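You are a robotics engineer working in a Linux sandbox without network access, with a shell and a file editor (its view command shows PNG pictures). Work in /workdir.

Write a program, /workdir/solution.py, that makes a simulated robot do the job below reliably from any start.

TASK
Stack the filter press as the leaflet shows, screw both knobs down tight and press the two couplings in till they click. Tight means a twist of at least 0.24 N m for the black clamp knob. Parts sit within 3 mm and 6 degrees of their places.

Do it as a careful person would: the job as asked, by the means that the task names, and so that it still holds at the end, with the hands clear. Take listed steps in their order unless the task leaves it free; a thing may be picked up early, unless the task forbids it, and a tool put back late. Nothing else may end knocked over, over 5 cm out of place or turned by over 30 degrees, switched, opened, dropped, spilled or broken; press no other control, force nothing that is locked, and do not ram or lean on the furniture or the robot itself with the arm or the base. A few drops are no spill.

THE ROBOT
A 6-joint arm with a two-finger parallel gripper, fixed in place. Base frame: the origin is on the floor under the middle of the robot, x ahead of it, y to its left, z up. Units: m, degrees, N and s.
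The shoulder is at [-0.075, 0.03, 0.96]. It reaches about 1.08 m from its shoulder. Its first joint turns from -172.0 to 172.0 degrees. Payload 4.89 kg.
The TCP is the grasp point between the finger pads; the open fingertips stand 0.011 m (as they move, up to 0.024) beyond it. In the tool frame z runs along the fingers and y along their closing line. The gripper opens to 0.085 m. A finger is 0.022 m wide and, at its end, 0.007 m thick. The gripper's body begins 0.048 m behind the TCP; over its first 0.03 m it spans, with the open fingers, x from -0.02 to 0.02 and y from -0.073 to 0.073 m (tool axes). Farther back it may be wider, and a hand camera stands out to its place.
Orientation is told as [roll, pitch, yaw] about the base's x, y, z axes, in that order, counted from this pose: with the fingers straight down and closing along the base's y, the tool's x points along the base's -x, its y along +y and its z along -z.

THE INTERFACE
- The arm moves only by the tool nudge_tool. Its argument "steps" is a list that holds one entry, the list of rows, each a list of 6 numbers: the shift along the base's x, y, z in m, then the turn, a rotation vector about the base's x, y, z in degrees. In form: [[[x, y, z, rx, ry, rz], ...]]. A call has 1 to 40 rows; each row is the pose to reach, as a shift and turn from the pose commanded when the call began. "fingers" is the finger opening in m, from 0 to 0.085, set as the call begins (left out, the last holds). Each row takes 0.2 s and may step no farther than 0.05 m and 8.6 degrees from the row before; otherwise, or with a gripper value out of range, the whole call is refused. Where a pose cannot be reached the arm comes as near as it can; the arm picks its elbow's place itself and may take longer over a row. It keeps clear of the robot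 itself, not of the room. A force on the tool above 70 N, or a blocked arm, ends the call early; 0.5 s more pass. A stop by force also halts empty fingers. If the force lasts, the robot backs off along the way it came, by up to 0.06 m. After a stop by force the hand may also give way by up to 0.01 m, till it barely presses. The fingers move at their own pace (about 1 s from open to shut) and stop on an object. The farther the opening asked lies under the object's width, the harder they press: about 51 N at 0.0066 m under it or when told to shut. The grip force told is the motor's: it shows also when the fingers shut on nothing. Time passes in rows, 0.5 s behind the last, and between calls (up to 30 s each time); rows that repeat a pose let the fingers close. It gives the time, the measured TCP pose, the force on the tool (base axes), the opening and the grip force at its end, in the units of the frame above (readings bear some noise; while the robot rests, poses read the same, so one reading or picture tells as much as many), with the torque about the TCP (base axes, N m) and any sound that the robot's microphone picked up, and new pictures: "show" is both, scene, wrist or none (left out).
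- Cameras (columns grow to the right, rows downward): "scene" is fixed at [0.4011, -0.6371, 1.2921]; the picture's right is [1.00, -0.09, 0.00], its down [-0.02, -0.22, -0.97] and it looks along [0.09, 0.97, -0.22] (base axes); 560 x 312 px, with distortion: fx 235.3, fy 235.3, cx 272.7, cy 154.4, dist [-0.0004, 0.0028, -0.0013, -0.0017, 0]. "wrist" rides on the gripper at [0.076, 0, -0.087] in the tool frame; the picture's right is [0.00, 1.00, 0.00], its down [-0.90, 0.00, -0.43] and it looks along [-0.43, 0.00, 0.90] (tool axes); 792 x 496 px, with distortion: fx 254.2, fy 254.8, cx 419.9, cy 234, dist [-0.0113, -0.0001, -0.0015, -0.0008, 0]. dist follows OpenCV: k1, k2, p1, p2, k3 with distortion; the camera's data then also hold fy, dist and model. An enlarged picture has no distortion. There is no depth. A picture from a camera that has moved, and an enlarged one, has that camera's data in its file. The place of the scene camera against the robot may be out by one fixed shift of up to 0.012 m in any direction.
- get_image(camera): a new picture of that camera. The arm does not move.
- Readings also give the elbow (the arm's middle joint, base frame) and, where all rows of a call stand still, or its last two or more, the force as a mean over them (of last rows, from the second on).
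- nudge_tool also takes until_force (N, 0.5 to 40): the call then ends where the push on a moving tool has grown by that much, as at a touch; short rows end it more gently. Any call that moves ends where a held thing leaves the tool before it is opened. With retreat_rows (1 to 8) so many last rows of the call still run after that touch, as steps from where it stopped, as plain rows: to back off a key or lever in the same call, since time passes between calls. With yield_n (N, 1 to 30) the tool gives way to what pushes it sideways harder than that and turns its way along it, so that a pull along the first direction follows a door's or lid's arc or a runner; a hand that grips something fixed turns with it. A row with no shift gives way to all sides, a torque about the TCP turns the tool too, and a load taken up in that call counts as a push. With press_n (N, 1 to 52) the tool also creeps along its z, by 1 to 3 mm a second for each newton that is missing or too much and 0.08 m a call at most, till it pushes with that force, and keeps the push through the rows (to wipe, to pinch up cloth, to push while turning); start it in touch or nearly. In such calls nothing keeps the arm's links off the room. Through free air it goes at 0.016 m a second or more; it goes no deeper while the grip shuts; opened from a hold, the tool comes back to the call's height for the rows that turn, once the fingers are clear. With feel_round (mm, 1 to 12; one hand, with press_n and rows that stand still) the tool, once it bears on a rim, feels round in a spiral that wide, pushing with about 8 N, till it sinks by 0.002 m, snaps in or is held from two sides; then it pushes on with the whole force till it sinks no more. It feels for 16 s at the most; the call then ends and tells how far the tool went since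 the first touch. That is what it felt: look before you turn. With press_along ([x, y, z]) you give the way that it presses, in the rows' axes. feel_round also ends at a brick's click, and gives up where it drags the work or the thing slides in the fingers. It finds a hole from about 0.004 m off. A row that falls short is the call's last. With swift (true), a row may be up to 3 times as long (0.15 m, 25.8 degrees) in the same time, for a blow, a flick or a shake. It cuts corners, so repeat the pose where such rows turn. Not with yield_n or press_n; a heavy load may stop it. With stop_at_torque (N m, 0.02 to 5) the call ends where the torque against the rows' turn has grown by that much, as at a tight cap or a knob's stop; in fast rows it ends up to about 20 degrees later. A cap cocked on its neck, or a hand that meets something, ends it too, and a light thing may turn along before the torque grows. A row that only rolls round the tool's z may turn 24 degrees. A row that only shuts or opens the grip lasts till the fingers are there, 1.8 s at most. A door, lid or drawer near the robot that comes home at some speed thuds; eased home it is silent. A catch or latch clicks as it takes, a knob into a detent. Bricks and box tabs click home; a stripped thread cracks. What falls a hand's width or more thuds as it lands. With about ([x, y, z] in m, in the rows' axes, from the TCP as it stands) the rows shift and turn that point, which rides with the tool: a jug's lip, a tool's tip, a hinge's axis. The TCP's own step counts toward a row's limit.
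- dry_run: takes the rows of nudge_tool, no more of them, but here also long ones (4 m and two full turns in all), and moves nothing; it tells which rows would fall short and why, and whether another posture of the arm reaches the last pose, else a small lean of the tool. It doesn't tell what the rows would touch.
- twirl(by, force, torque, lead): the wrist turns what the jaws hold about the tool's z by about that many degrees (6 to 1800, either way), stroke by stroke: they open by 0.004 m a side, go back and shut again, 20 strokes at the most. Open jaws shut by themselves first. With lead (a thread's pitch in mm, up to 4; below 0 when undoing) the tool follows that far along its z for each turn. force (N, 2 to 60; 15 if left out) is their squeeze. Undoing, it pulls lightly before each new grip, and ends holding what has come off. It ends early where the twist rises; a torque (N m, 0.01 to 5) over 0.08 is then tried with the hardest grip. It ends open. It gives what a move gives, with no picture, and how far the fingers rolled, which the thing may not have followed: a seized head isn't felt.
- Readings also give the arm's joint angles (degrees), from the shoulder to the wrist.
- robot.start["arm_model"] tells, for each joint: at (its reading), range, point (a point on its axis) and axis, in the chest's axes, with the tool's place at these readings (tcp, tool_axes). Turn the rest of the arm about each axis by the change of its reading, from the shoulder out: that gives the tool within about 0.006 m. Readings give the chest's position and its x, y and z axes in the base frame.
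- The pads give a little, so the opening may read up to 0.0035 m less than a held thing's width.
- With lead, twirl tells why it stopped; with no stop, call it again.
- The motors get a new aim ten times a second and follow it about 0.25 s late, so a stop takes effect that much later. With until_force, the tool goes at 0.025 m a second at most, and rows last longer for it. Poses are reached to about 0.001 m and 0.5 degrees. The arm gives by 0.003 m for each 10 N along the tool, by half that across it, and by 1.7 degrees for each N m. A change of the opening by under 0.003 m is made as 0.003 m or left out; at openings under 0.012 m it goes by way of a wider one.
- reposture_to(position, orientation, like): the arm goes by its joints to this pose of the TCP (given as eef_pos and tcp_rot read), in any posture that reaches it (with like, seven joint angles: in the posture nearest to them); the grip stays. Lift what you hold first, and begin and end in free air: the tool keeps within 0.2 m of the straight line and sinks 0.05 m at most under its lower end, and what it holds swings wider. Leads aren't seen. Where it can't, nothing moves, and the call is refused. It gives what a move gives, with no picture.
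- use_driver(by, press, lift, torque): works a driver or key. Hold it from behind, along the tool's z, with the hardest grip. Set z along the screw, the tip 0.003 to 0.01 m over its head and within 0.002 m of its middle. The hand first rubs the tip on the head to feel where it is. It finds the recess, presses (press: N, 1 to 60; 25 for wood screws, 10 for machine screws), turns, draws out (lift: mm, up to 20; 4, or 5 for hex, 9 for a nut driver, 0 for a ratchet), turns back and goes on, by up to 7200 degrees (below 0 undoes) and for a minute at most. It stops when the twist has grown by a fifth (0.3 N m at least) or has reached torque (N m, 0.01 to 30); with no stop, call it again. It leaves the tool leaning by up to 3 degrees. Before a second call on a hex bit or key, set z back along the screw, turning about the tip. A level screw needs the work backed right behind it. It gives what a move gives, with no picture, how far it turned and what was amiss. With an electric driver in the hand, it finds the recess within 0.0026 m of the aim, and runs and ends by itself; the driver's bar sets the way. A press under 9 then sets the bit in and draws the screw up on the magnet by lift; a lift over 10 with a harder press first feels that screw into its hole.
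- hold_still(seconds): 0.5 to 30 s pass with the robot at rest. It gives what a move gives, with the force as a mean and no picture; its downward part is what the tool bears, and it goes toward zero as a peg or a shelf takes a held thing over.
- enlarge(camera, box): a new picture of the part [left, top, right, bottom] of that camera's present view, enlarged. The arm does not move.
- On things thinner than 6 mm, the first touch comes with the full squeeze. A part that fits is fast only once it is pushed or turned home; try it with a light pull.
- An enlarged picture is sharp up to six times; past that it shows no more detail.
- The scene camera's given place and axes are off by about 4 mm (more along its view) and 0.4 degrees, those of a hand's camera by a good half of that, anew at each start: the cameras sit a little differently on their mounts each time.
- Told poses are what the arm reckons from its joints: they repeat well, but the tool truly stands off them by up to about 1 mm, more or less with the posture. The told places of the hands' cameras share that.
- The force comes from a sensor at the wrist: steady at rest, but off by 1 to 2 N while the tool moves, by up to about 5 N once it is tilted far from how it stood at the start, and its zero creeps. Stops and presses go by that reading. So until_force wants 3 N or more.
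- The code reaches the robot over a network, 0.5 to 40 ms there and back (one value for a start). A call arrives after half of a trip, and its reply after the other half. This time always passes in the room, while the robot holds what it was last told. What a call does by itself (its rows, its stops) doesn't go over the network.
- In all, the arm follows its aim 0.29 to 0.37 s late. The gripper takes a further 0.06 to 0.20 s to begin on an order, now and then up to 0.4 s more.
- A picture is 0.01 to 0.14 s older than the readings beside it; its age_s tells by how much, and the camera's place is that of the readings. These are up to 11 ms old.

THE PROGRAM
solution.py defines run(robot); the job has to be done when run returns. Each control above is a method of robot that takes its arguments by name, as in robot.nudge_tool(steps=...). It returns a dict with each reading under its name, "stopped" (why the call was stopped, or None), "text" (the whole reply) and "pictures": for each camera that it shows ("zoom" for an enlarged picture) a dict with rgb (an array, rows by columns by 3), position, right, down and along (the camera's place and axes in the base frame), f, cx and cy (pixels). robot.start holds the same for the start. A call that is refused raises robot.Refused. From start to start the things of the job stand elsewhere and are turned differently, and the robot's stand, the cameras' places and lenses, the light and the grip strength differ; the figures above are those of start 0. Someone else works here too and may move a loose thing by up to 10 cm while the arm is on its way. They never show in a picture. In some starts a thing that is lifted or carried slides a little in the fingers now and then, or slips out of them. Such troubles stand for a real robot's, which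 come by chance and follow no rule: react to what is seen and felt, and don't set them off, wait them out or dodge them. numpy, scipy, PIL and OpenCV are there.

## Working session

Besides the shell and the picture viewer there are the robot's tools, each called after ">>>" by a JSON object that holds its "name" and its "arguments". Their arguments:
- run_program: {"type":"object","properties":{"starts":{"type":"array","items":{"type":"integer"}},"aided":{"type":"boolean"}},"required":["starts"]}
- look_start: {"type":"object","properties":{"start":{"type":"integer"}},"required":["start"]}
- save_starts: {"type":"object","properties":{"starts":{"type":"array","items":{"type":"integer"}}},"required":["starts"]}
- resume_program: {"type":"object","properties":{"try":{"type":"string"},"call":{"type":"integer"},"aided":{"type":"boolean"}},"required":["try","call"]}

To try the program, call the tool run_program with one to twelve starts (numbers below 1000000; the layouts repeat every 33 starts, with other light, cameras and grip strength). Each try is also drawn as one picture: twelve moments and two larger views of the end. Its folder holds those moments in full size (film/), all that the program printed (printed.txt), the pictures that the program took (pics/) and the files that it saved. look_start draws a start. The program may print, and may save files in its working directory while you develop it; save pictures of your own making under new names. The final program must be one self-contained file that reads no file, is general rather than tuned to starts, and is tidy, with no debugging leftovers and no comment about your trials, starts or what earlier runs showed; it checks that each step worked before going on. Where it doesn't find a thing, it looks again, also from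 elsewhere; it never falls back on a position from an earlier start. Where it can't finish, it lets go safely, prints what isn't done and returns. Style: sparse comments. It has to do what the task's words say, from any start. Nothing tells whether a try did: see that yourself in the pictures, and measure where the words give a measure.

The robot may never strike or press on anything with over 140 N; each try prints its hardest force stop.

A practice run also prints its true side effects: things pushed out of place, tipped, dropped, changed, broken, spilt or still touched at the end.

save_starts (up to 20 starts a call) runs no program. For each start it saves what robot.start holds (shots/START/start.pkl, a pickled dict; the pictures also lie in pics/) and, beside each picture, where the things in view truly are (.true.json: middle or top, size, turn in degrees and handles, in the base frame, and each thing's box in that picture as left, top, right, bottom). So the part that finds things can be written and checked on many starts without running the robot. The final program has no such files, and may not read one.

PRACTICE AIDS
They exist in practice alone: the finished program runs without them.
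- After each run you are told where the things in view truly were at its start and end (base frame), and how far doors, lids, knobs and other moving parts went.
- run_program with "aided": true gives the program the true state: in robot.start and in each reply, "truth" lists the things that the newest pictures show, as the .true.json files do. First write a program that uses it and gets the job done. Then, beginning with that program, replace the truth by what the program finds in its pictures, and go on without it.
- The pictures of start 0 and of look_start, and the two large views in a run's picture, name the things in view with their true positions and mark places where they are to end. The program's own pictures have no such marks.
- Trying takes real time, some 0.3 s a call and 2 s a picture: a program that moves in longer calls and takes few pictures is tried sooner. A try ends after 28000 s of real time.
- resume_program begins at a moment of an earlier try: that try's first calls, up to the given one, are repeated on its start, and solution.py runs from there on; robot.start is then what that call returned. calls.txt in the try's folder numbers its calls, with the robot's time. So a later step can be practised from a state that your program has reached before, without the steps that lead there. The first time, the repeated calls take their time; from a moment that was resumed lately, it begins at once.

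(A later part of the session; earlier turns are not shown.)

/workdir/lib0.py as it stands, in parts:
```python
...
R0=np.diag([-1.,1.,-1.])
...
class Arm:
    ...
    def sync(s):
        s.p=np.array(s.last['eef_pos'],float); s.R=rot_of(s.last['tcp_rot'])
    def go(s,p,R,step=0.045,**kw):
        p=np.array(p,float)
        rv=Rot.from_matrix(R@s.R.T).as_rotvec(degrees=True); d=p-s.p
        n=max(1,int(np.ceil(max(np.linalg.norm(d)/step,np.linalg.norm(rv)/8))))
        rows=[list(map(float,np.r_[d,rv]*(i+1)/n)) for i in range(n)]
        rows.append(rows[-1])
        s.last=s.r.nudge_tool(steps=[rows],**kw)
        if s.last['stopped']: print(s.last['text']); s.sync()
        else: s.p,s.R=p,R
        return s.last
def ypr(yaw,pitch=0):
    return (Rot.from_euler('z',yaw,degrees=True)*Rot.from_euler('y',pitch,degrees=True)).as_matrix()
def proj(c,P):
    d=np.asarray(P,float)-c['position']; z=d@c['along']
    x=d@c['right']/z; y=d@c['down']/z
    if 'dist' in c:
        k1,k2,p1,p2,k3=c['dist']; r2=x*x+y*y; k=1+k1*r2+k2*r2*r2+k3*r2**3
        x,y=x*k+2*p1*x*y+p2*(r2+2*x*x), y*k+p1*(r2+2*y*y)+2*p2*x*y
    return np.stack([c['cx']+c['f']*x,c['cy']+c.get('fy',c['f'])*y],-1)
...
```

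View /workdir/tmp/m.png

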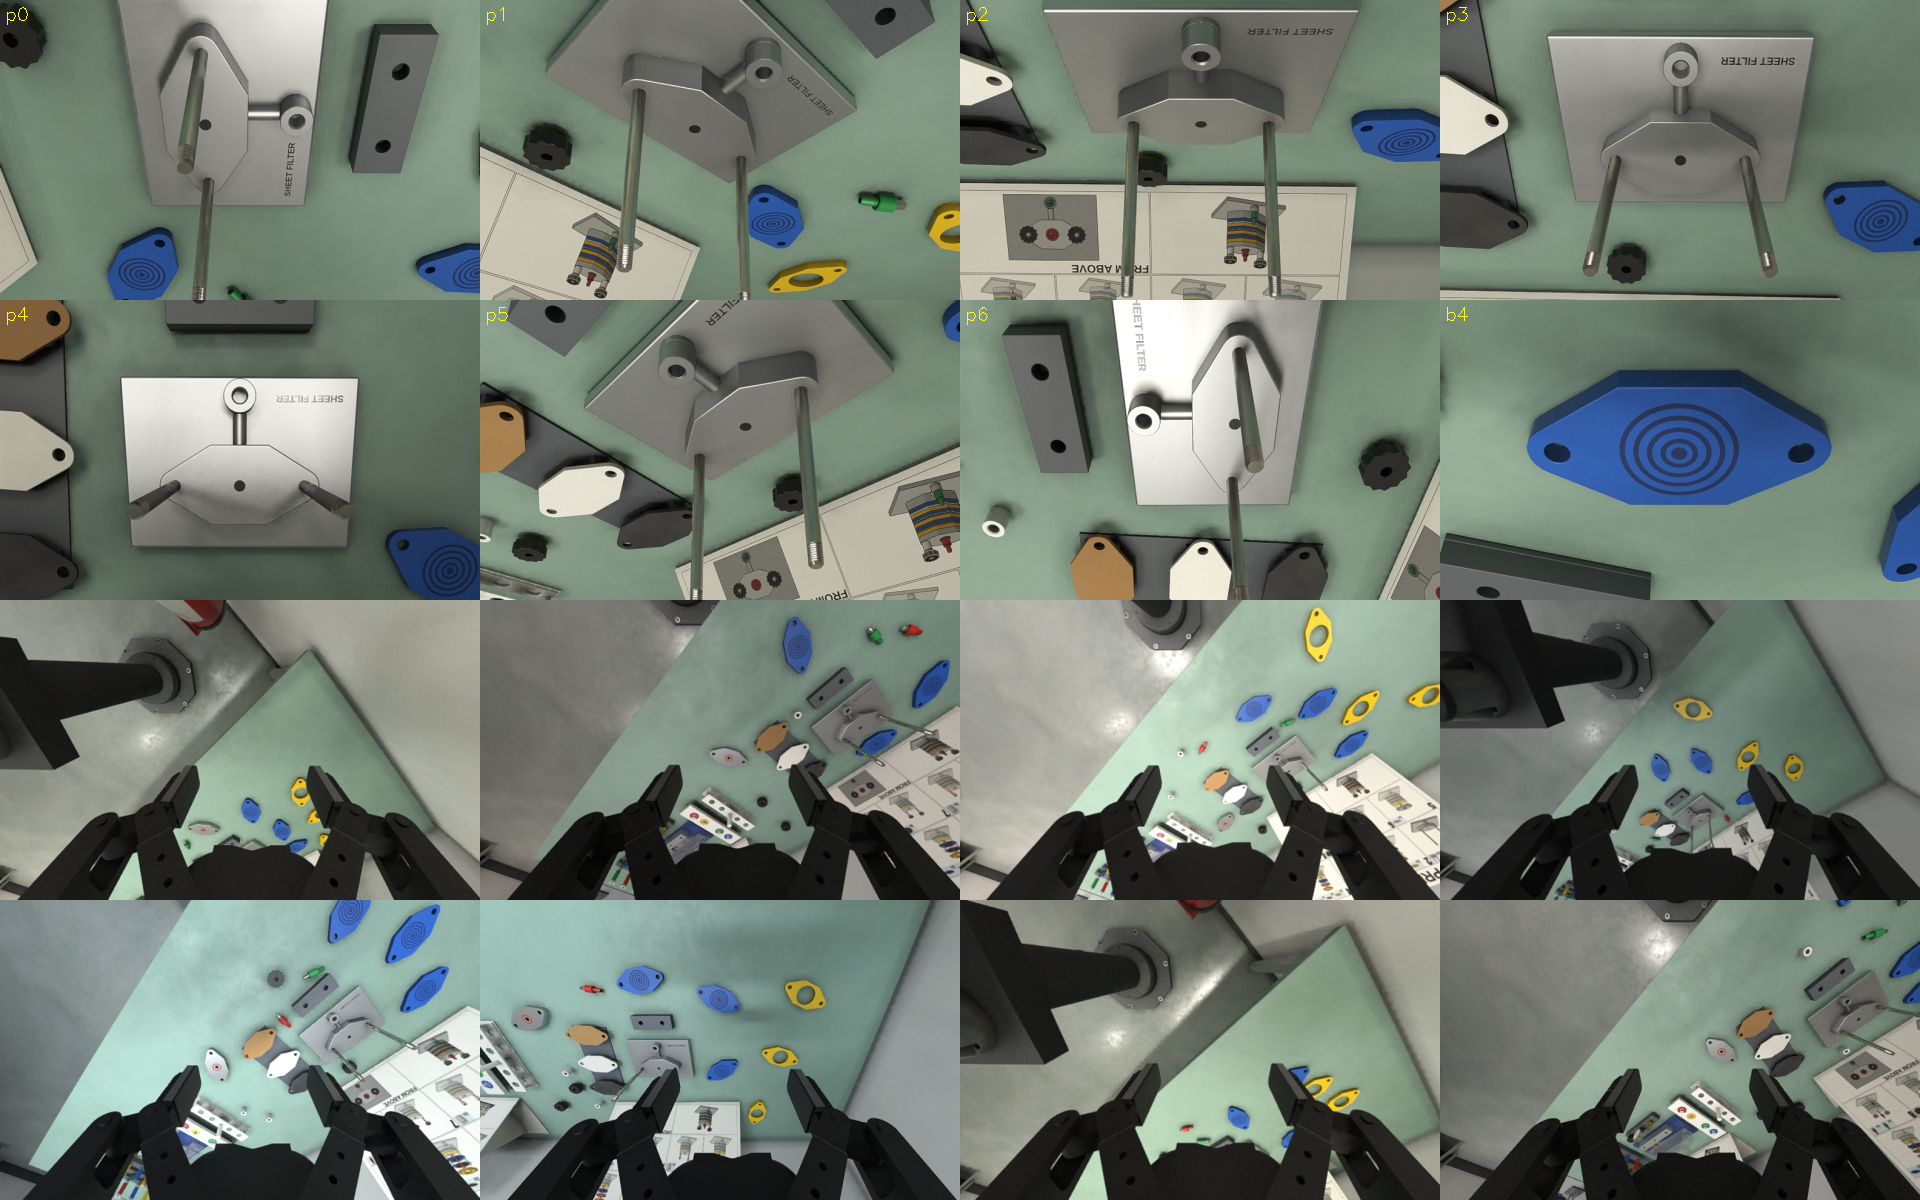

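```bash
mkdir -p /workdir/src; cd /workdir; cat > tmp/core.py <<'E'
import numpy as np, cv2
from scipy.spatial.transform import Rotation as Rot
def rotvec(v): return cv2.Rodrigues(np.asarray(v,float))[0]
def rz(a):
    c,s=np.cos(a),np.sin(a); return np.array([[c,-s,0],[s,c,0],[0,0,1.]])
class View:
    def __init__(s,pic,mount=np.zeros(6)):
        s.rgb=pic['rgb']; s.f=np.array([pic['f'],pic.get('fy',pic['f'])]); s.c=np.array([pic['cx'],pic['cy']])
        s.dist=pic.get('dist'); s.p0=np.array(pic['position'],float)
        u,_,vt=np.linalg.svd(np.stack([pic['right'],pic['down'],pic['along']],1)); s.R0=u@vt
        s.place(mount); s.img=cv2.GaussianBlur(s.rgb.astype(np.float32),(0,0),0.8)
    def place(s,m):
        s.p=s.p0+s.R0@m[:3]; s.R=s.R0@rotvec(m[3:6])
    def project(s,P):
        d=(P-s.p)@s.R; x,y=d[...,0]/d[...,2],d[...,1]/d[...,2]
        if s.dist is not None:
            k1,k2,p1,p2,k3=s.dist; r2=x*x+y*y; k=1+r2*(k1+r2*(k2+r2*k3))
            x,y=x*k+2*p1*x*y+p2*(r2+2*x*x), y*k+p1*(r2+2*y*y)+2*p2*x*y
        return np.stack([x,y],-1)*s.f+s.c
    def sample(s,uv):
        uv=uv.astype(np.float32); return cv2.remap(s.img,uv[...,0],uv[...,1],cv2.INTER_LINEAR,borderMode=cv2.BORDER_REPLICATE)
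def edges(v,P,T,reach):
    uv=v.project(P); t=v.project(P+1e-4*T)-uv; t/=np.linalg.norm(t,axis=1)[:,None]+1e-12
    n=np.stack([t[:,1],-t[:,0]],1); s=np.arange(-reach-1.5,reach+1.6,0.5)
    prof=sum(v.sample(uv[:,None]+s[None,:,None]*n[:,None]+k*t[:,None]) for k in(-1.5,0,1.5))/3
    g=np.linalg.norm(prof[:,2:]-prof[:,:-2],axis=2); s=s[1:-1]
    pk=(g[:,1:-1]>=g[:,2:])&(g[:,1:-1]>g[:,:-2])
    sc=np.where(pk,np.sqrt(g[:,1:-1])*np.exp(-0.5*(s[1:-1]/reach)**2*2),0); i=sc.argmax(1)+1; k=np.arange(len(i))
    a,b,c=g[k,i-1],g[k,i],g[k,i+1]; off=s[i]+0.5*0.5*(a-c)/np.minimum(a-2*b+c,-1e-6)
    h,w=v.img.shape[:2]
    ok=(sc.max(1)>0)&(b>3)&(uv[:,0]>3)&(uv[:,1]>3)&(uv[:,0]<w-4)&(uv[:,1]<h-4)
    return uv+off[:,None]*n,n,ok
def fit(shape,x0,views,reaches,sig):
    x=np.array(x0,float); sig=np.array(sig,float); free=np.nonzero(sig)[0]
    for reach in reaches:
        obs=[]
        for v in views:
            P,T,keep=shape(x,v); q,n,ok=edges(v,P,T,reach); obs.append((q,n,ok&keep))
        def res(x): return np.concatenate([((v.project(shape(x,v)[0])-q)*n).sum(1)[ok] for v,(q,n,ok) in zip(views,obs)])
        r=res(x); J=np.stack([(res(x+np.eye(len(x))[i]*1e-6)-r)/1e-6 for i in free],1); d=np.zeros(len(free))
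        for it in range(8):
            e=r+J@d; w=1/(1+(e/max(0.7,reach*0.5*0.7**it))**2)**2
            d=-np.linalg.solve(J.T@(J*w[:,None])+np.diag(1/sig[free]**2),J.T@(w*r)+(x-x0)[free]/sig[free]**2)
        x[free]+=d
    e=res(x); res(x)
    return x,e
def arc(cx,cy,r,a0,a1,n,z=0):
    a=a0+(a1-a0)*(np.arange(n)+.5)/n
    return np.stack([cx+r*np.cos(a),cy+r*np.sin(a),z+0*a],1),np.stack([-np.sin(a),np.cos(a),0*a],1)
def seg(p,q,n):
    p,q=np.array(p,float),np.array(q,float); u=(np.arange(n)+.5)/n
    return p+u[:,None]*(q-p),np.tile((q-p)/np.linalg.norm(q-p),(n,1))
def cat(*L): return np.vstack([l[0] for l in L]),np.vstack([l[1] for l in L])
def outline(fl,hw,tip,r):
    c=tip-r; d=np.array([fl-c,hw]); th=np.arctan2(d[1],d[0])-np.arccos(r/np.linalg.norm(d))
    tp=[c+r*np.cos(th),r*np.sin(th),0]
    h=cat(seg([fl,-hw,0],[tp[0],-tp[1],0],16),arc(c,0,r,-th,th,10),seg(tp,[fl,hw,0],16),seg([fl,hw,0],[-fl,hw,0],16))
    return cat(h,(h[0]*[-1,-1,1],h[1]*[-1,-1,1]))
def draw(v,P,scale=1,col=(255,0,0),im=None):
    if im is None: im=cv2.resize(v.rgb,None,fx=scale,fy=scale,interpolation=cv2.INTER_CUBIC)
    for u in (v.project(P)+.5)*scale-.5: cv2.circle(im,tuple(np.round(u*16).astype(int).tolist()),12,col,-1,cv2.LINE_AA,4)
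    return im
E
cat > tmp/cal.py <<'E'
import pickle,sys; sys.path.insert(0,'tmp')
from core import *
np.set_printoptions(precision=3,suppress=True,linewidth=150)
o=pickle.load(open('runs/007_start2/close.pkl','rb'))
for which in (1,0):
    V=[View(o[f'b{i}'][which]) for i in range(7)]
    def shape(x,v):
        v.place(x[:6]); a,hr,fl,hw,tip,r=x[10:16]
        if len(x)>16 and which: v.f=np.array([v.f0[0],v.f0[1]*(1+x[16])])
        P,T=cat(outline(fl,hw,tip,r),arc(a,0,hr,0,2*np.pi,24),arc(-a,0,hr,0,2*np.pi,24))
        R=rz(x[9]); P=P@R.T+x[6:9]; T=T@R.T
        N=np.cross(T,[0,0,1]); side=((v.p-P)*N).sum(1)
        keep=np.ones(len(P),bool); keep[:116]=side[:116]<0; keep[116:]=side[116:]>0
        P=P.copy(); 
        return P,T,np.ones(len(P),bool)
    for v in V: v.f0=v.f.copy()
    x0=np.r_[np.zeros(6),0.491,-0.125,0.75,np.radians(109),0.0455,0.0048,0.02,0.028,0.0565,0.011,0]
    x,e=fit(shape,x0,V,[12,8,5,3,2,2] if which else [4,3,2,2],[.005]*3+[.01]*3+[.01]*3+[.1]+[.002]*6+[0.01*which])
    print('mount',x[:3]*1e3,np.degrees(x[3:6]),'obj',x[6:9]*1e3,np.degrees(x[9]),'dims',x[10:]*1e3,'rms',np.median(abs(e)),len(e))
    for v in V:
        sig=np.zeros(17); sig[6:10]=0.01
        y,e=fit(shape,x,[v],[3,2,2],sig); print((y-x)[6:9]*1e3,np.degrees(y-x)[9].round(3),np.median(abs(e)).round(2))
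E
python3 tmp/cal.py
```

```text
mount [ 0.861 -1.253  0.823] [-0.045 -0.093 -0.347] obj [ 490.848 -125.376  749.661] 109.11377539901098 dims [44.599  4.905 19.841 27.774 55.448 10.959 -1.887] rms 0.22216533882887707 1142
[-0.011 -0.009 -0.041] 0.009 0.06
[-0.007  0.103  0.095] 0.022 0.08
[ 0.006 -0.101 -0.223] 0.07 0.14
[ 0.005 -0.004 -0.023] -0.102 0.21
[ 0.468 -0.024 -0.571] 0.06 0.11
[ 0.    -0.019  0.117] 0.027 0.09
[ 0.106 -0.029  0.519] -0.04 0.26
mount [ 0.501 -0.836 -0.514] [-0.059  0.023 -0.101] obj [ 490.819 -125.417  749.486] 108.95419311367041 dims [44.915  4.697 20.202 27.87  55.809 10.917  0.   ] rms 0.20599150422095294 1148
[ 0.098  0.074 -0.07 ] 0.02 0.19
[0.026 0.089 0.16 ] -0.047 0.22
[ 0.021 -0.104  0.015] 0.028 0.15
[-0.006 -0.05  -0.055] 0.139 0.13
[ 0.288  0.022 -0.451] -0.147 0.1
[ 0.034 -0.009  0.176] 0.067 0.16
[-0.102  0.154  0.346] -0.185 0.14
```

```bash
cd /workdir; cat > tmp/cmp.py <<'E'
import pickle,sys; sys.path.insert(0,'tmp')
from core import *
np.set_printoptions(precision=4,suppress=True,linewidth=150)
o=pickle.load(open('runs/007_start2/close.pkl','rb'))
for k in o:
    w,z=View(o[k][0]),View(o[k][1])
    h,wd=z.rgb.shape[:2]
    uu,vv=np.meshgrid(np.arange(wd),np.arange(h))
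    d=np.stack([(uu-z.c[0])/z.f[0],(vv-z.c[1])/z.f[1],np.ones_like(uu)],-1)@w.R.T
    uv=w.project(w.p+d*0.2).astype(np.float32)
    a=cv2.remap(w.rgb,uv[...,0],uv[...,1],cv2.INTER_CUBIC)
    m=z.f[0]/w.f[0]
    g=lambda i,s: cv2.GaussianBlur(cv2.cvtColor(i,cv2.COLOR_RGB2GRAY).astype(np.float32),(0,0),s)
    W=np.eye(2,3,dtype=np.float32)
    cc,W=cv2.findTransformECC(g(z.rgb,m*1.0),g(a,m*0.7),W,cv2.MOTION_AFFINE,(3,100,1e-6),None,1)
    ctr=W@[wd/2,h/2,1]-[wd/2,h/2]
    print(k,round(m,2),round(cc,4),W[:,:2].ravel(),ctr/m,(z.p-w.p)*1e3,np.degrees(cv2.Rodrigues(w.R.T@z.R)[0].ravel()))
E
python3 tmp/cmp.py
```

```text
b0 3.08 0.9907 [ 1.002  -0.0026  0.0009  0.9986] [-0.4362 -0.3436] [0. 0. 0.] [0.     0.0028 0.0007]
b1 3.43 0.9964 [1.0006 0.0001 0.0008 1.0001] [-0.1586 -0.1918] [0. 0. 0.] [-0.0046  0.0018 -0.    ]
b2 2.73 0.9968 [0.999  0.0021 0.0002 1.0023] [-0.2179 -0.1877] [0.  0.  0.1] [-0.0079 -0.0009 -0.0027]
b3 5.17 0.9896 [ 0.9984  0.0228 -0.0037  1.0101] [-0.2971 -0.2211] [0. 0. 0.] [ 0.0028  0.     -0.    ]
b4 3.43 0.9973 [ 0.9993 -0.0022 -0.0003  1.0016] [-0.2732 -0.411 ] [0. 0. 0.] [ 0.0013 -0.0073 -0.003 ]
b5 3.09 0.9963 [ 0.9996 -0.0003 -0.001   1.0004] [-0.3361 -0.2409] [0. 0. 0.] [-0.0034 -0.0023 -0.0028]
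b6 3.46 0.9972 [ 0.9975  0.0004 -0.0015  0.9992] [-0.2717 -0.2345] [0. 0. 0.] [ 0.0085 -0.0004  0.0018]
p0 3.14 0.9912 [ 0.9996 -0.      0.0008  0.9993] [-0.1465 -0.1648] [0. 0. 0.] [ 0.     -0.0021  0.002 ]
p1 3.15 0.9907 [ 0.9994 -0.001   0.0019  1.0007] [-0.2498 -0.2946] [0. 0. 0.] [-0.0009 -0.002   0.    ]
p2 3.14 0.9906 [ 1.0008  0.0005 -0.0001  0.9994] [-0.337  -0.3485] [0. 0. 0.] [-0.     -0.0029  0.    ]
p3 2.93 0.9908 [ 1.0005  0.0001 -0.0005  0.9973] [-0.2273 -0.3825] [0. 0. 0.] [0. 0. 0.]
p4 2.71 0.9885 [ 1.0003 -0.0004 -0.0001  1.0035] [-0.2342 -0.1494] [0. 0. 0.] [0. 0. 0.]
p5 3.13 0.9912 [ 0.9998 -0.0002 -0.001   0.9992] [-0.356  -0.3034] [0. 0. 0.] [0. 0. 0.]
p6 3.13 0.9933 [ 0.9996 -0.0001 -0.0006  0.9964] [-0.3425 -0.1092] [0. 0. 0.] [0.     0.     0.0029]
```

```bash
cd /workdir; sed -i "s/s.c=np.array(\[pic\['cx'\],pic\['cy'\]\])/s.c=np.array([pic['cx'],pic['cy']])-0.5/" tmp/core.py
cat > tmp/cal.py <<'E'
import pickle,sys; sys.path.insert(0,'tmp')
from core import *
np.set_printoptions(precision=3,suppress=True,linewidth=150)
o=pickle.load(open('runs/007_start2/close.pkl','rb'))
V=[View(o[f'b{i}'][1]) for i in range(7)]
def local(x):
    a,hr,fl,hw,tip,r=x[:6]
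    return cat(outline(fl,hw,tip,r),arc(a,0,hr,0,2*np.pi,24),arc(-a,0,hr,0,2*np.pi,24))
def shape(x,v):
    P,T=local(x[6:]); R=rotvec([x[3],x[4],0])@rz(x[5]); P=P@R.T+x[:3]
    return P,T@R.T,np.ones(len(P),bool)
ims=[]
for v in V:
    x0=np.r_[0.491,-0.125,0.75,0,0,np.radians(109),0.045,0.0048,0.02,0.028,0.056,0.011]
    x,e=fit(shape,x0,[v],[14,10,8,5,3,2,2],[.01]*3+[.0,.0,.1]+[0,.001,.001,.001,.001,.001])
    print(x[:3]*1e3,np.degrees(x[3:6]),x[6:]*1e3,np.median(abs(e)).round(2),np.percentile(abs(e),85).round(2))
    ims.append(draw(v,shape(x,v)[0]))
cv2.imwrite('tmp/m.png',np.hstack([ims[4],ims[6]])[:,:,::-1])
E
python3 tmp/cal.py
```

```text
[ 490.453 -126.401  748.858] [  0.      0.    108.865] [45.     4.988 20.02  28.056 55.965 11.114] 0.06 0.16
[ 491.594 -126.274  750.271] [  0.      0.    108.793] [45.     4.961 19.503 27.889 55.499 10.712] 0.12 0.64
[ 491.789 -125.264  749.25 ] [  0.      0.    108.681] [45.     4.832 19.995 27.861 55.83  10.901] 0.27 0.55
[ 491.769 -124.893  749.368] [  0.      0.    108.696] [45.     4.842 19.98  27.831 55.807 10.862] 0.18 0.56
[ 492.153 -125.183  749.707] [  0.      0.    108.666] [45.     4.766 20.015 27.917 55.84  10.917] 0.09 0.18
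[ 491.049 -124.377  749.059] [  0.      0.    108.826] [45.     4.919 20.059 27.854 55.955 10.726] 0.17 0.64
[ 490.123 -124.309  750.107] [  0.     0.   108.73] [45.     4.799 20.119 27.808 55.828 10.912] 0.15 0.37
```

View /workdir/tmp/m.png

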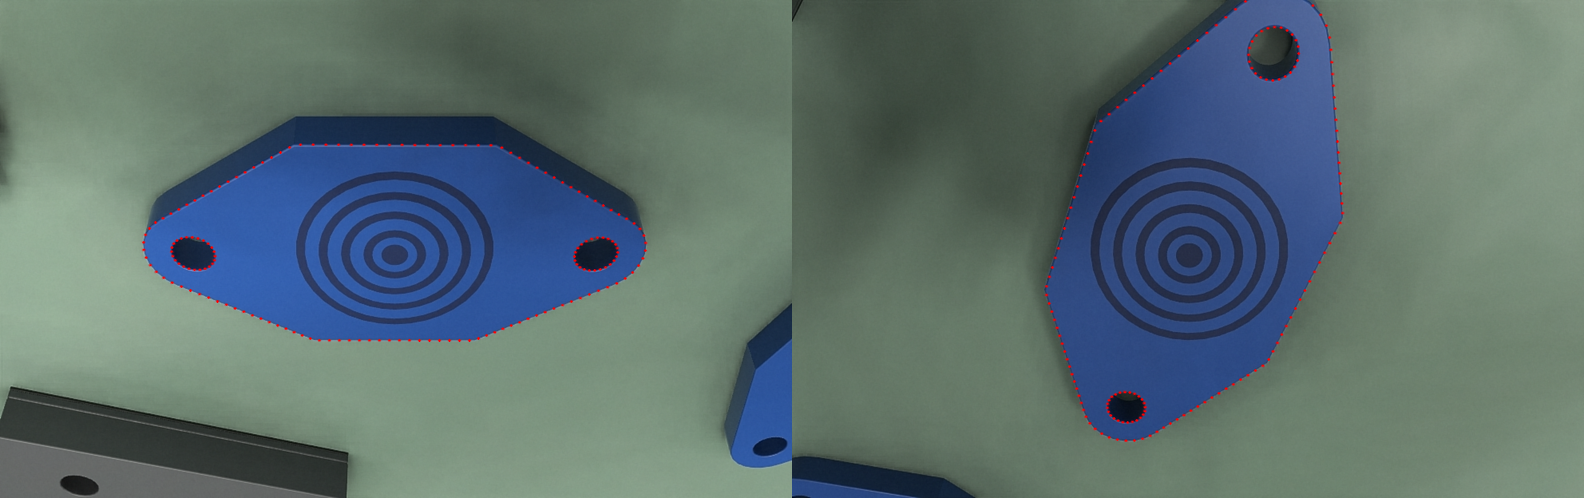

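```bash
cd /workdir; cat > tmp/cal2.py <<'E'
import pickle,sys; sys.path.insert(0,'tmp')
from core import *
np.set_printoptions(precision=2,suppress=True,linewidth=170)
o=pickle.load(open('runs/007_start2/close.pkl','rb'))
V=[View(o[f'b{i}'][1]) for i in range(7)]
P0,T0=cat(outline(.02,.0279,.05585,.0109),arc(.045,0,.0048,0,2*np.pi,24),arc(-.045,0,.0048,0,2*np.pi,24))
def shape(x,v):
    v.place(x[:6]); R=rz(x[9]); return P0@R.T+x[6:9],T0@R.T,np.ones(len(P0),bool)
x,e=fit(shape,np.r_[np.zeros(6),0.491,-0.125,0.7497,np.radians(108.8)],V,[12,8,5,3,2,2],[.005]*3+[.01]*3+[.01]*3+[.1])
print('mount',x[:3]*1e3,np.degrees(x[3:6]),'obj',x[6:9]*1e3,np.degrees(x[9]),np.median(abs(e)))
for v in V:
    sig=np.zeros(10); sig[6:10]=0.01
    y,e=fit(shape,x,[v],[3,2,2],sig); print((y-x)[6:9]*1e3,np.degrees(y-x)[9].round(3),np.median(abs(e)).round(2))
m=x[:6]
W={i:View(o[f'p{i}'][1],m) for i in range(7)}
def tri(d):
    A=np.zeros((3,3));b=np.zeros(3)
    for i,uv in d.items():
        v=W[i]; u=np.array(uv)*[1.65,1.66]; r=v.R@np.r_[(u-v.c)/v.f,1]; r/=np.linalg.norm(r); M=np.eye(3)-np.outer(r,r); A+=M;b+=M@v.p
    return np.linalg.solve(A,b)*1e3
print('ctr',tri({4:(239.5,186),2:(240.5,124),3:(240.5,160),0:(205,125)}))
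print('sock',tri({4:(239.5,96),2:(240,56),3:(240,68),0:(296,121)}))
print('tipL',tri({4:(137,212),2:(167,293),3:(151,271)}),'tipR',tri({4:(342,211),2:(313,295),3:(330,271)}))
for a,b,c in [((121,78),(83,10),(108,37)),((358,78),(397,10),(374,38)),((132,246),(133,132),(134,201)),((347,247),(350,132),(346,201))]: print(tri({4:a,2:b,3:c}))
np.save('tmp/m2.npy',m)
E
python3 tmp/cal2.py
```

```text
mount [ 0.56 -0.72 -0.78] [ 0.05 -0.15  0.11] obj [ 490.7  -125.35  749.69] 108.60715319915604 0.3400764032838002
[ 0.11 -0.    0.51] 0.117 0.17
[ 0.06 -0.02 -0.04] 0.206 0.27
[ 0.04 -0.05  0.03] -0.079 0.23
[-0.01  0.02 -0.17] -0.058 0.21
[ 0.29 -0.08 -0.27] -0.139 0.09
[-0.02 -0.07 -0.19] 0.089 0.13
[0.06 0.07 0.31] -0.077 0.22
ctr [ 723.36 -159.91  775.56]
sock [ 663.32 -160.07  770.39]
tipL [ 724.07 -204.99  891.31] tipR [ 723.09 -116.27  893.06]
[ 649.4  -243.63  752.33]
[649.55 -76.36 753.24]
[ 772.09 -244.37  752.01]
[772.54 -75.01 752.19]
```

```bash
cd /workdir; cat > tmp/cal3.py <<'E'
import pickle,sys; sys.path.insert(0,'tmp')
from core import *
np.set_printoptions(precision=2,suppress=True,linewidth=170)
o=pickle.load(open('runs/007_start2/close.pkl','rb')); m=np.load('tmp/m2.npy')
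V=[View(o[f'p{i}'][1],m) for i in range(7)]
names='x y z yaw xf xb hy zb zt rc sx sz sr sh a rr'.split()
def shape(x,v):
    v.place(x[16:22])
    xf,xb,hy,zb,zt,rc,sx,sz,sr,sh,a,rr=x[4:16]; R=rz(x[3]); cam=(v.p-x[:3])@R
    O=outline(.02,.028,.056,.011); Q=rz(np.pi/2)
    L=[seg([xf,-hy,zb],[xf,hy,zb],30),seg([xf,hy,zb],[xb,hy,zb],24),seg([xb,hy,zb],[xb,-hy,zb],30),seg([xb,-hy,zb],[xf,-hy,zb],24),
       (O[0]@Q.T+[0,0,zt],O[1]@Q.T),arc(0,0,rc,0,2*np.pi,16,zt),arc(sx,0,sr,0,2*np.pi,24,sz),arc(sx,0,sh,0,2*np.pi,16,sz)]
    for y in(-a,a):
        d=np.array([-cam[0],y-cam[1],0]); d/=np.linalg.norm(d); n=np.array([d[1],-d[0],0])*rr
        for k in(1,-1): L.append(seg(np.array([0,y,0.04])+k*n,np.array([0,y,0.142])+k*n,30))
    P,T=cat(*L); return P@R.T+x[:3],T@R.T,np.ones(len(P),bool)
x0=np.r_[.7234,-.160,.7397,0,-.074,.049,.084,.012,.036,.004,-.06,.030,.011,.005,.045,.004,m]
x,e=fit(shape,x0,V,[8,6,4,3,2,2],[.01,.01,0,.1]+[.003]*12+[0]*6)
print(dict(zip(names,(x*1e3).round(2).tolist())),np.median(abs(e)))
x,e=fit(shape,x,V,[3,2,2],[.01,.01,0,.1]+[.003]*12+[.003]*3+[.01]*3)
print(dict(zip(names,(x*1e3).round(2).tolist())),np.median(abs(e)),x[16:19]*1e3,np.degrees(x[19:]))
for v in V:
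    sig=np.zeros(22); sig[:4]=0.01
    y,e=fit(shape,x,[v],[3,2,2],sig); print((y-x)[:3]*1e3,np.degrees(y-x)[3].round(3),np.median(abs(e)).round(2))
ims=[draw(v,np.vstack([shape(x,v)[0]]+[arc(x[0],x[1]+k*.045,.003,0,6.28,10,x[2]+.154)[0] for k in(1,-1)])) for v in V]
cv2.imwrite('tmp/m.png',np.hstack([ims[1],ims[3]])[:,:,::-1])
E
python3 tmp/cal3.py
```

```text
{'x': 723.08, 'y': -160.09, 'z': 739.7, 'yaw': -2.91, 'xf': -73.86, 'xb': 48.85, 'hy': 83.66, 'zb': 13.16, 'zt': 35.52, 'rc': 3.85, 'sx': -59.87, 'sz': 31.76, 'sr': 10.52, 'sh': 5.6, 'a': 44.96, 'rr': 3.96} 0.5016254573858012
{'x': 723.37, 'y': -159.65, 'z': 739.7, 'yaw': 2.8, 'xf': -74.02, 'xb': 48.32, 'hy': 83.83, 'zb': 13.31, 'zt': 35.74, 'rc': 3.86, 'sx': -60.11, 'sz': 32.13, 'sr': 10.54, 'sh': 5.61, 'a': 45.07, 'rr': 3.97} 0.29831661419763433 [ 0.48 -0.15 -1.26] [ 0.09  0.   -0.14]
[ 0.02  0.28 -0.15] 0.085 0.17
[-0.01 -0.02  0.76] 0.025 0.23
[-0.64 -0.11  0.28] -0.183 0.27
[0.03 0.01 0.09] -0.073 0.23
[-0.04  0.07 -0.43] -0.008 0.21
[ 0.24 -0.19 -0.45] -0.03 0.29
[ 0.1  -0.4  -0.44] -0.024 0.21
```

View /workdir/tmp/m.png

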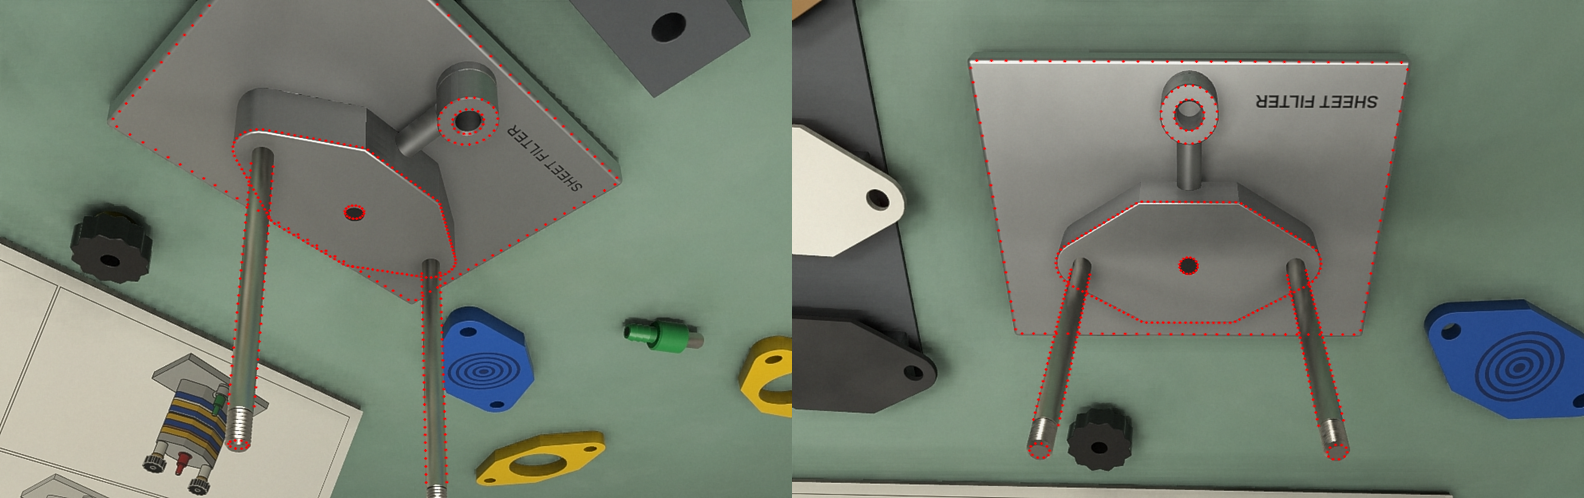

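```bash
cd /workdir; cat >> lib0.py <<'E'
def tip(w): return 0.011+np.sqrt(0.0575**2-(w/2-0.0055)**2)-0.044
def brief(r,tag=''):
    extra=[l for l in r['text'].split('\n') if not l.startswith(('t:','eef_pos','tcp_rot','ft_force','torque:','opening','grasp_force','joint','elbow','chest'))]
    print(tag,r['t'],r['eef_pos'],r['tcp_rot'],'F',r['ft_force'],'T',r['torque'],r['opening'],r['grasp_force'],extra)
def grip(a,w,n=6,**kw):
    a.last=a.r.nudge_tool(steps=[[[0]*6]*n],fingers=w,**kw); return a.last
E
sed -i "s/if s.last\['stopped'\]: print(s.last\['text'\]); s.sync()/if s.last['stopped']: s.sync()/" lib0.py
cat lib0.py > solution.py; cat >> solution.py <<'E'
def run(robot):
    a=Arm(robot); PX,PY=0.7232,-0.160; Z=0.74
    def plate(x,y,yaw,zb,top,ztip=0.0015,w=0.0):
        z=zb+tip(0.056)+ztip
        a.go([a.p[0],a.p[1],0.96],a.R); a.go([x,y,0.96],ypr(yaw),fingers=0.075)
        a.go([x,y,z+0.03],ypr(yaw)); brief(a.go([x,y,z],ypr(yaw),until_force=8),'down')
        brief(grip(a,w,1),'grip')
        a.go([x,y,0.95],ypr(yaw)); a.go([PX,PY,0.95],ypr(90)); 
        r=a.go([PX,PY,0.894+z-zb+0.006],ypr(90),show='both'); brief(r,'over')
        robot.enlarge(camera='wrist',box=[220,150,620,420])
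        r=a.go([PX,PY,top+z-zb-0.002],ypr(90),until_force=6,show='both'); brief(r,'in')
        u=proj(r['pictures']['scene'],[PX,PY,0.85]).astype(int).tolist()
        robot.enlarge(camera='scene',box=[u[0]-56,u[1]-35,u[0]+56,u[1]+35])
        a.go(a.p+[0,0,0.002],a.R)
        brief(grip(a,0.07,1),'open')
        brief(a.go([PX,PY,0.96],ypr(90),show='wrist'),'up')
    plate(0.4907,-0.1254,108.7,0.74,0.776)
    plate(0.699,-0.336,86,0.754,0.786,-0.002,0.053)
E
```

```text
(no output)
```

>>> {"name": "run_program", "arguments": {"starts": [2]}}

```text
start 2: the program ran to its end; ended at 49 s after 28 calls; force stops 0; side effects: none; picture: runs/008_start2/film.png
truly, at the start (base frame, m): blue drain plate middle [0.491, -0.125, 0.745], turned 109.0 degrees; white filter pad middle [0.699, -0.336, 0.756], turned -94.0 degrees; yellow spacer frame middle [0.455, 0.151, 0.745], turned -5.0 degrees; blue drain plate middle [0.479, 0.006, 0.745], turned 176.0 degrees; black filter pad middle [0.789, -0.342, 0.756], turned -94.0 degrees; yellow spacer frame middle [0.667, 0.165, 0.745], turned -95.0 degrees; blue drain plate middle [0.793, 0.009, 0.745], turned -118.0 degrees; brown filter pad middle [0.61, -0.33, 0.756], turned -94.0 degrees; yellow spacer frame middle [0.854, 0.149, 0.745], turned 176.0 degrees; steel head plate middle [0.603, -0.491, 0.747], turned 99.0 degrees; white sleeve middle [0.529, -0.262, 0.751], turned 174.0 degrees; white sleeve middle [0.668, -0.474, 0.751], turned -35.0 degrees; black clamp knob middle [0.839, -0.207, 0.75], turned -168.0 degrees; black clamp knob middle [0.721, -0.48, 0.75], turned 21.0 degrees; red inlet coupling middle [0.486, -0.22, 0.748], turned -73.0 degrees; green outlet coupling middle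 [0.698, 0.054, 0.748], turned 32.0 degrees
truly, at the end (base frame, m): blue drain plate middle [0.724, -0.16, 0.781], turned 90.0 degrees; white filter pad middle [0.723, -0.159, 0.788], turned -90.0 degrees; yellow spacer frame middle [0.455, 0.151, 0.745], turned -5.0 degrees; blue drain plate middle [0.479, 0.006, 0.745], turned 176.0 degrees; black filter pad middle [0.789, -0.342, 0.756], turned -94.0 degrees; yellow spacer frame middle [0.667, 0.165, 0.745], turned -95.0 degrees; blue drain plate middle [0.793, 0.009, 0.745], turned -118.0 degrees; brown filter pad middle [0.61, -0.33, 0.756], turned -94.0 degrees; yellow spacer frame middle [0.854, 0.149, 0.745], turned 176.0 degrees; steel head plate middle [0.603, -0.491, 0.747], turned 99.0 degrees; white sleeve middle [0.529, -0.262, 0.751], turned 174.0 degrees; white sleeve middle [0.668, -0.474, 0.751], turned -35.0 degrees; black clamp knob middle [0.839, -0.207, 0.75], turned -168.0 degrees; black clamp knob middle [0.721, -0.48, 0.75], turned 21.0 degrees; red inlet coupling middle [0.486, -0.22, 0.748], turned -73.0 degrees; green outlet coupling middle [0.698, 0.054, 0.748], turned 32.0 degrees
down 8.9 [0.4903, -0.1253, 0.7614] [0.2, 0.1, 108.4] F [-0.2, 0.6, -0.2] T [-0.06, -0.01, 0.01] 0.0751 0.1 []
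grip 11.1 [0.4902, -0.1253, 0.7616] [0.2, 0.1, 108.7] F [0.0, -0.2, 0.4] T [0.04, 0.01, 0.02] 0.056 45.6 ['mean force: [-0.08, 0.02, 0.18]']
over 16.3 [0.7225, -0.1599, 0.9216] [-0.2, -0.2, 89.9] F [0.1, 0.3, 0.2] T [-0.03, 0.01, 0.02] 0.056 45.0 []
in 21.9 [0.7232, -0.1599, 0.8102] [-0.3, -0.3, 90.0] F [-0.7, 0.3, 1.4] T [0.03, -0.05, 0.02] 0.056 45.7 ["stopped in row 3: the force on the tool changed by as much as was asked; the commanded pose now lies on the row's line, as far along as the tool got"]
open 24.4 [0.7231, -0.1597, 0.8122] [-0.2, -0.2, 89.9] F [-0.5, 0.5, 0.1] T [-0.08, -0.06, 0.0] 0.0709 0.0 ['mean force: [-0.56, 0.56, 0.0]']
up 26.1 [0.7227, -0.1601, 0.9597] [0.3, 0.2, 89.9] F [-0.1, 0.1, -0.6] T [-0.01, -0.01, -0.01] 0.0709 0.2 []
down 32.9 [0.6989, -0.3361, 0.7718] [0.2, 0.1, 86.0] F [-0.2, 0.0, 0.4] T [0.02, -0.03, 0.02] 0.0757 0.0 []
grip 34.9 [0.6989, -0.3361, 0.7719] [0.2, 0.1, 86.0] F [-0.4, 0.1, 0.3] T [-0.01, -0.06, 0.02] 0.056 17.7 ['mean force: [-0.24, 0.04, 0.43]']
over 39.4 [0.7227, -0.1599, 0.9174] [0.4, 0.2, 89.9] F [-0.4, -0.1, 0.0] T [0.03, -0.03, 0.0] 0.056 17.3 []
in 45.0 [0.7235, -0.1596, 0.8098] [-0.3, -0.7, 90.4] F [-0.8, -0.2, 1.7] T [0.06, -0.11, 0.01] 0.056 17.4 ["stopped in row 4: the force on the tool changed by as much as was asked; the commanded pose now lies on the row's line, as far along as the tool got"]
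open 47.5 [0.7235, -0.1598, 0.8119] [-0.3, -0.7, 90.3] F [-0.9, 0.1, 0.2] T [-0.02, -0.13, 0.0] 0.0699 0.1 ['mean force: [-0.77, 0.14, 0.1]']
up 49.2 [0.7229, -0.1597, 0.9605] [0.0, 0.2, 90.0] F [-0.4, 0.0, -1.0] T [-0.02, -0.05, -0.02] 0.0699 0.0 []
```

```bash
cd /workdir; cat > tmp/mt.py <<'E'
import sys,cv2,numpy as np,glob
# usage: mt.py cols width files...
cols,w=int(sys.argv[1]),int(sys.argv[2]); fs=sys.argv[3:]
h=int(w*0.626); ims=[]
for f in fs:
    a=cv2.imread(f); a=cv2.resize(a,(w,h),interpolation=cv2.INTER_AREA if a.shape[1]>w else cv2.INTER_CUBIC); cv2.putText(a,f.split('/')[-1][:-4],(4,14),0,0.45,(0,255,255),1); ims.append(a)
while len(ims)%cols: ims.append(ims[0]*0)
cv2.imwrite('/workdir/tmp/m.png',np.vstack([np.hstack(ims[i:i+cols]) for i in range(0,len(ims),cols)]))
E
cd runs/008_start2/pics; ls *.png | tr '\n' ' '; python3 ../../../tmp/mt.py 2 700 001_wrist.png 002_zoom.png 003_wrist.png 004_zoom.png
```

```text
000_scene.png 000_wrist.png 010_scene.png 010_wrist.png 011_zoom.png 012_scene.png 012_wrist.png 013_zoom.png 016_wrist.png 027_scene.png 027_wrist.png 028_zoom.png 029_scene.png 029_wrist.png 030_zoom.png 033_wrist.png [ WARN:0@0.022] global loadsave.cpp:275 findDecoder imread_('001_wrist.png'): can't open/read file: check file path/integrity
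Traceback (most recent call last):
  File "/workdir/runs/008_start2/pics/../../../tmp/mt.py", line 6, in <module>
    a=cv2.imread(f); a=cv2.resize(a,(w,h),interpolation=cv2.INTER_AREA if a.shape[1]>w else cv2.INTER_CUBIC); cv2.putText(a,f.split('/')[-1][:-4],(4,14),0,0.45,(0,255,255),1); ims.append(a)
                                                                          ^^^^^^^
AttributeError: 'NoneType' object has no attribute 'shape'
```

View /workdir/tmp/m.png

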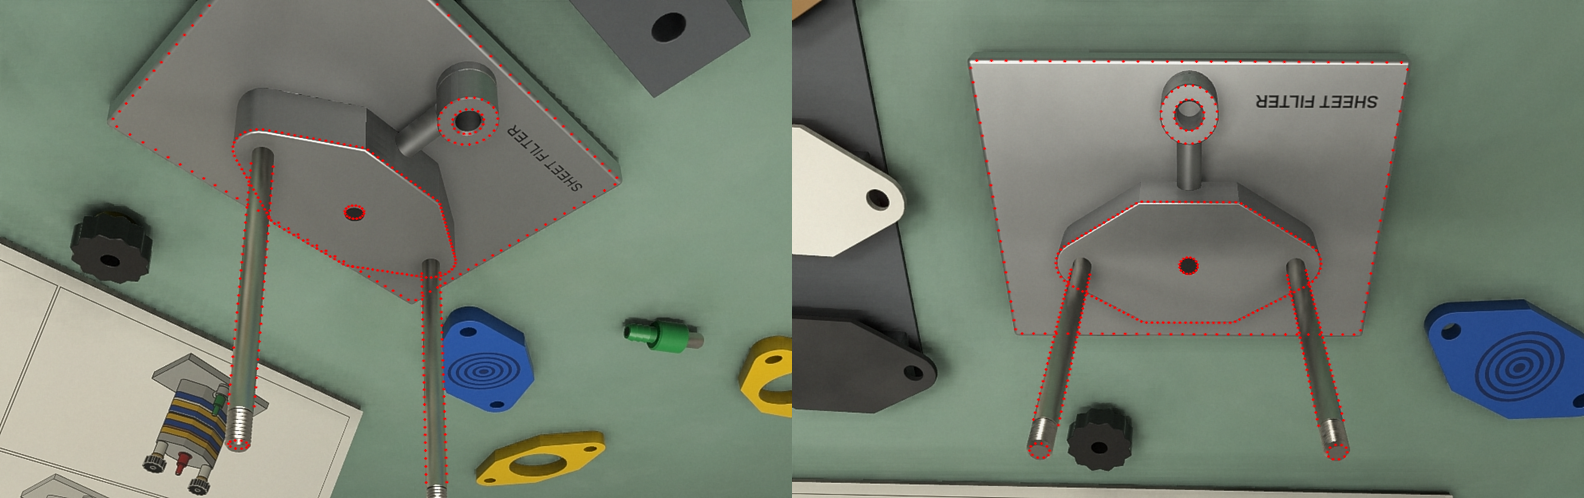

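```bash
cd /workdir/runs/008_start2/pics; python3 ../../../tmp/mt.py 2 700 010_wrist.png 011_zoom.png 012_wrist.png 013_zoom.png
```

```text
(no output)
```

View /workdir/tmp/m.png

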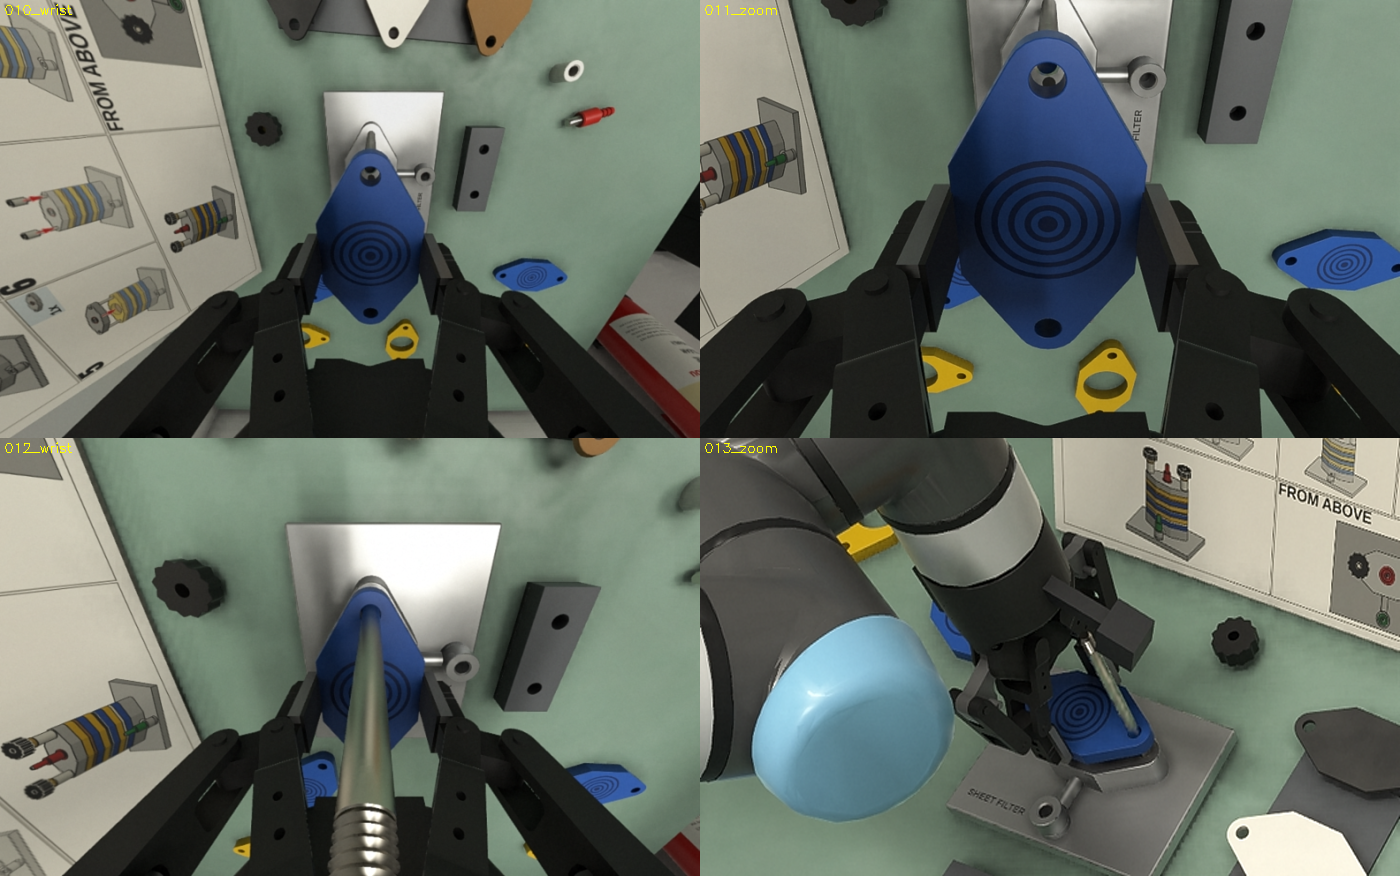

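```bash
cd /workdir; cat lib0.py > solution.py; cat >> solution.py <<'E'
def run(robot):
    a=Arm(robot); PX,PY=0.7232,-0.160; Z=0.74
    def plate(x,y,yaw,zb,top,ztip=0.0015,w=0.0):
        z=zb+tip(0.056)+ztip
        a.go([a.p[0],a.p[1],0.96],a.R); a.go([x,y,0.96],ypr(yaw),fingers=0.075)
        a.go([x,y,z+0.01],ypr(yaw)); a.go([x,y,z],ypr(yaw),until_force=8)
        grip(a,w,1)
        a.go([x,y,0.95],ypr(yaw)); a.go([PX,PY,0.95],ypr(90)); 
        r=a.go([PX,PY,0.894+z-zb+0.004],ypr(90))
        r=a.go([PX,PY,max(0.814,top+z-zb+0.001)],ypr(90),until_force=6); brief(r,'in')
        grip(a,0.07,1)
        a.go([PX,PY,0.96],ypr(90))
    plate(0.4907,-0.1254,108.7,0.74,0.776)
    plate(0.699,-0.336,86,0.754,0.786,-0.002,0.053)
    plate(0.455,0.151,-5,0.74,0.790)
    plate(0.479,0.006,-4,0.74,0.800)
    plate(0.789,-0.342,86,0.754,0.810,-0.002,0.053)
    plate(0.667,0.165,85,0.74,0.814)
    plate(0.793,0.009,62,0.74,0.824)
    plate(0.61,-0.33,86,0.754,0.834,-0.002,0.053)
    plate(0.854,0.149,-4,0.74,0.838)
    plate(0.603,-0.491,99,0.74,0.848)
    for (x,y),k in(((0.529,-0.262),1),((0.668,-0.474),-1)):
        z=0.74+0.008+tip(0.018)
        a.go([x,y,0.96],ypr(0),fingers=0.04); a.go([x,y,z],ypr(0)); brief(grip(a,0.012,1),'sleeve')
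        a.go([x,y,0.96],ypr(0)); a.go([PX,PY+k*0.045,0.96],ypr(0)); r=a.go([PX,PY+k*0.045,0.894+z-0.74+0.004],ypr(0),show='wrist')
        robot.enlarge(camera='wrist',box=[320,200,520,325])
        brief(a.go([PX,PY+k*0.045,0.862+z-0.74-0.002],ypr(0),until_force=5),'in'); grip(a,0.035,1)
        a.go([PX,PY+k*0.045,0.96],ypr(0))
    for (x,y),k in(((0.839,-0.207),1),((0.721,-0.48),-1)):
        z=0.74+0.008+tip(0.036)
        a.go([x,y,0.96],ypr(0),fingers=0.056); a.go([x,y,z],ypr(0)); brief(grip(a,0.0,1),'knob')
        a.go([x,y,0.96],ypr(0)); a.go([PX,PY+k*0.045,0.96],ypr(0)); r=a.go([PX,PY+k*0.045,0.894+z-0.74+0.004],ypr(0),show='wrist')
        robot.enlarge(camera='wrist',box=[320,200,520,325])
        brief(a.go([PX,PY+k*0.045,0.884+z-0.74-0.002],ypr(0),until_force=5),'in')
        for i in range(4):
            a.last=r=robot.twirl(by=1080,force=15,torque=0.35,lead=1.25); brief(r,'twirl'); a.sync()
            if 'twist' in r['text'] and r['eef_pos'][2]<0.884+z-0.74+0.002: break
        grip(a,0.056,1)
        a.go([PX,PY+k*0.045,0.96],ypr(0),show='both')
E
```

```text
(no output)
```

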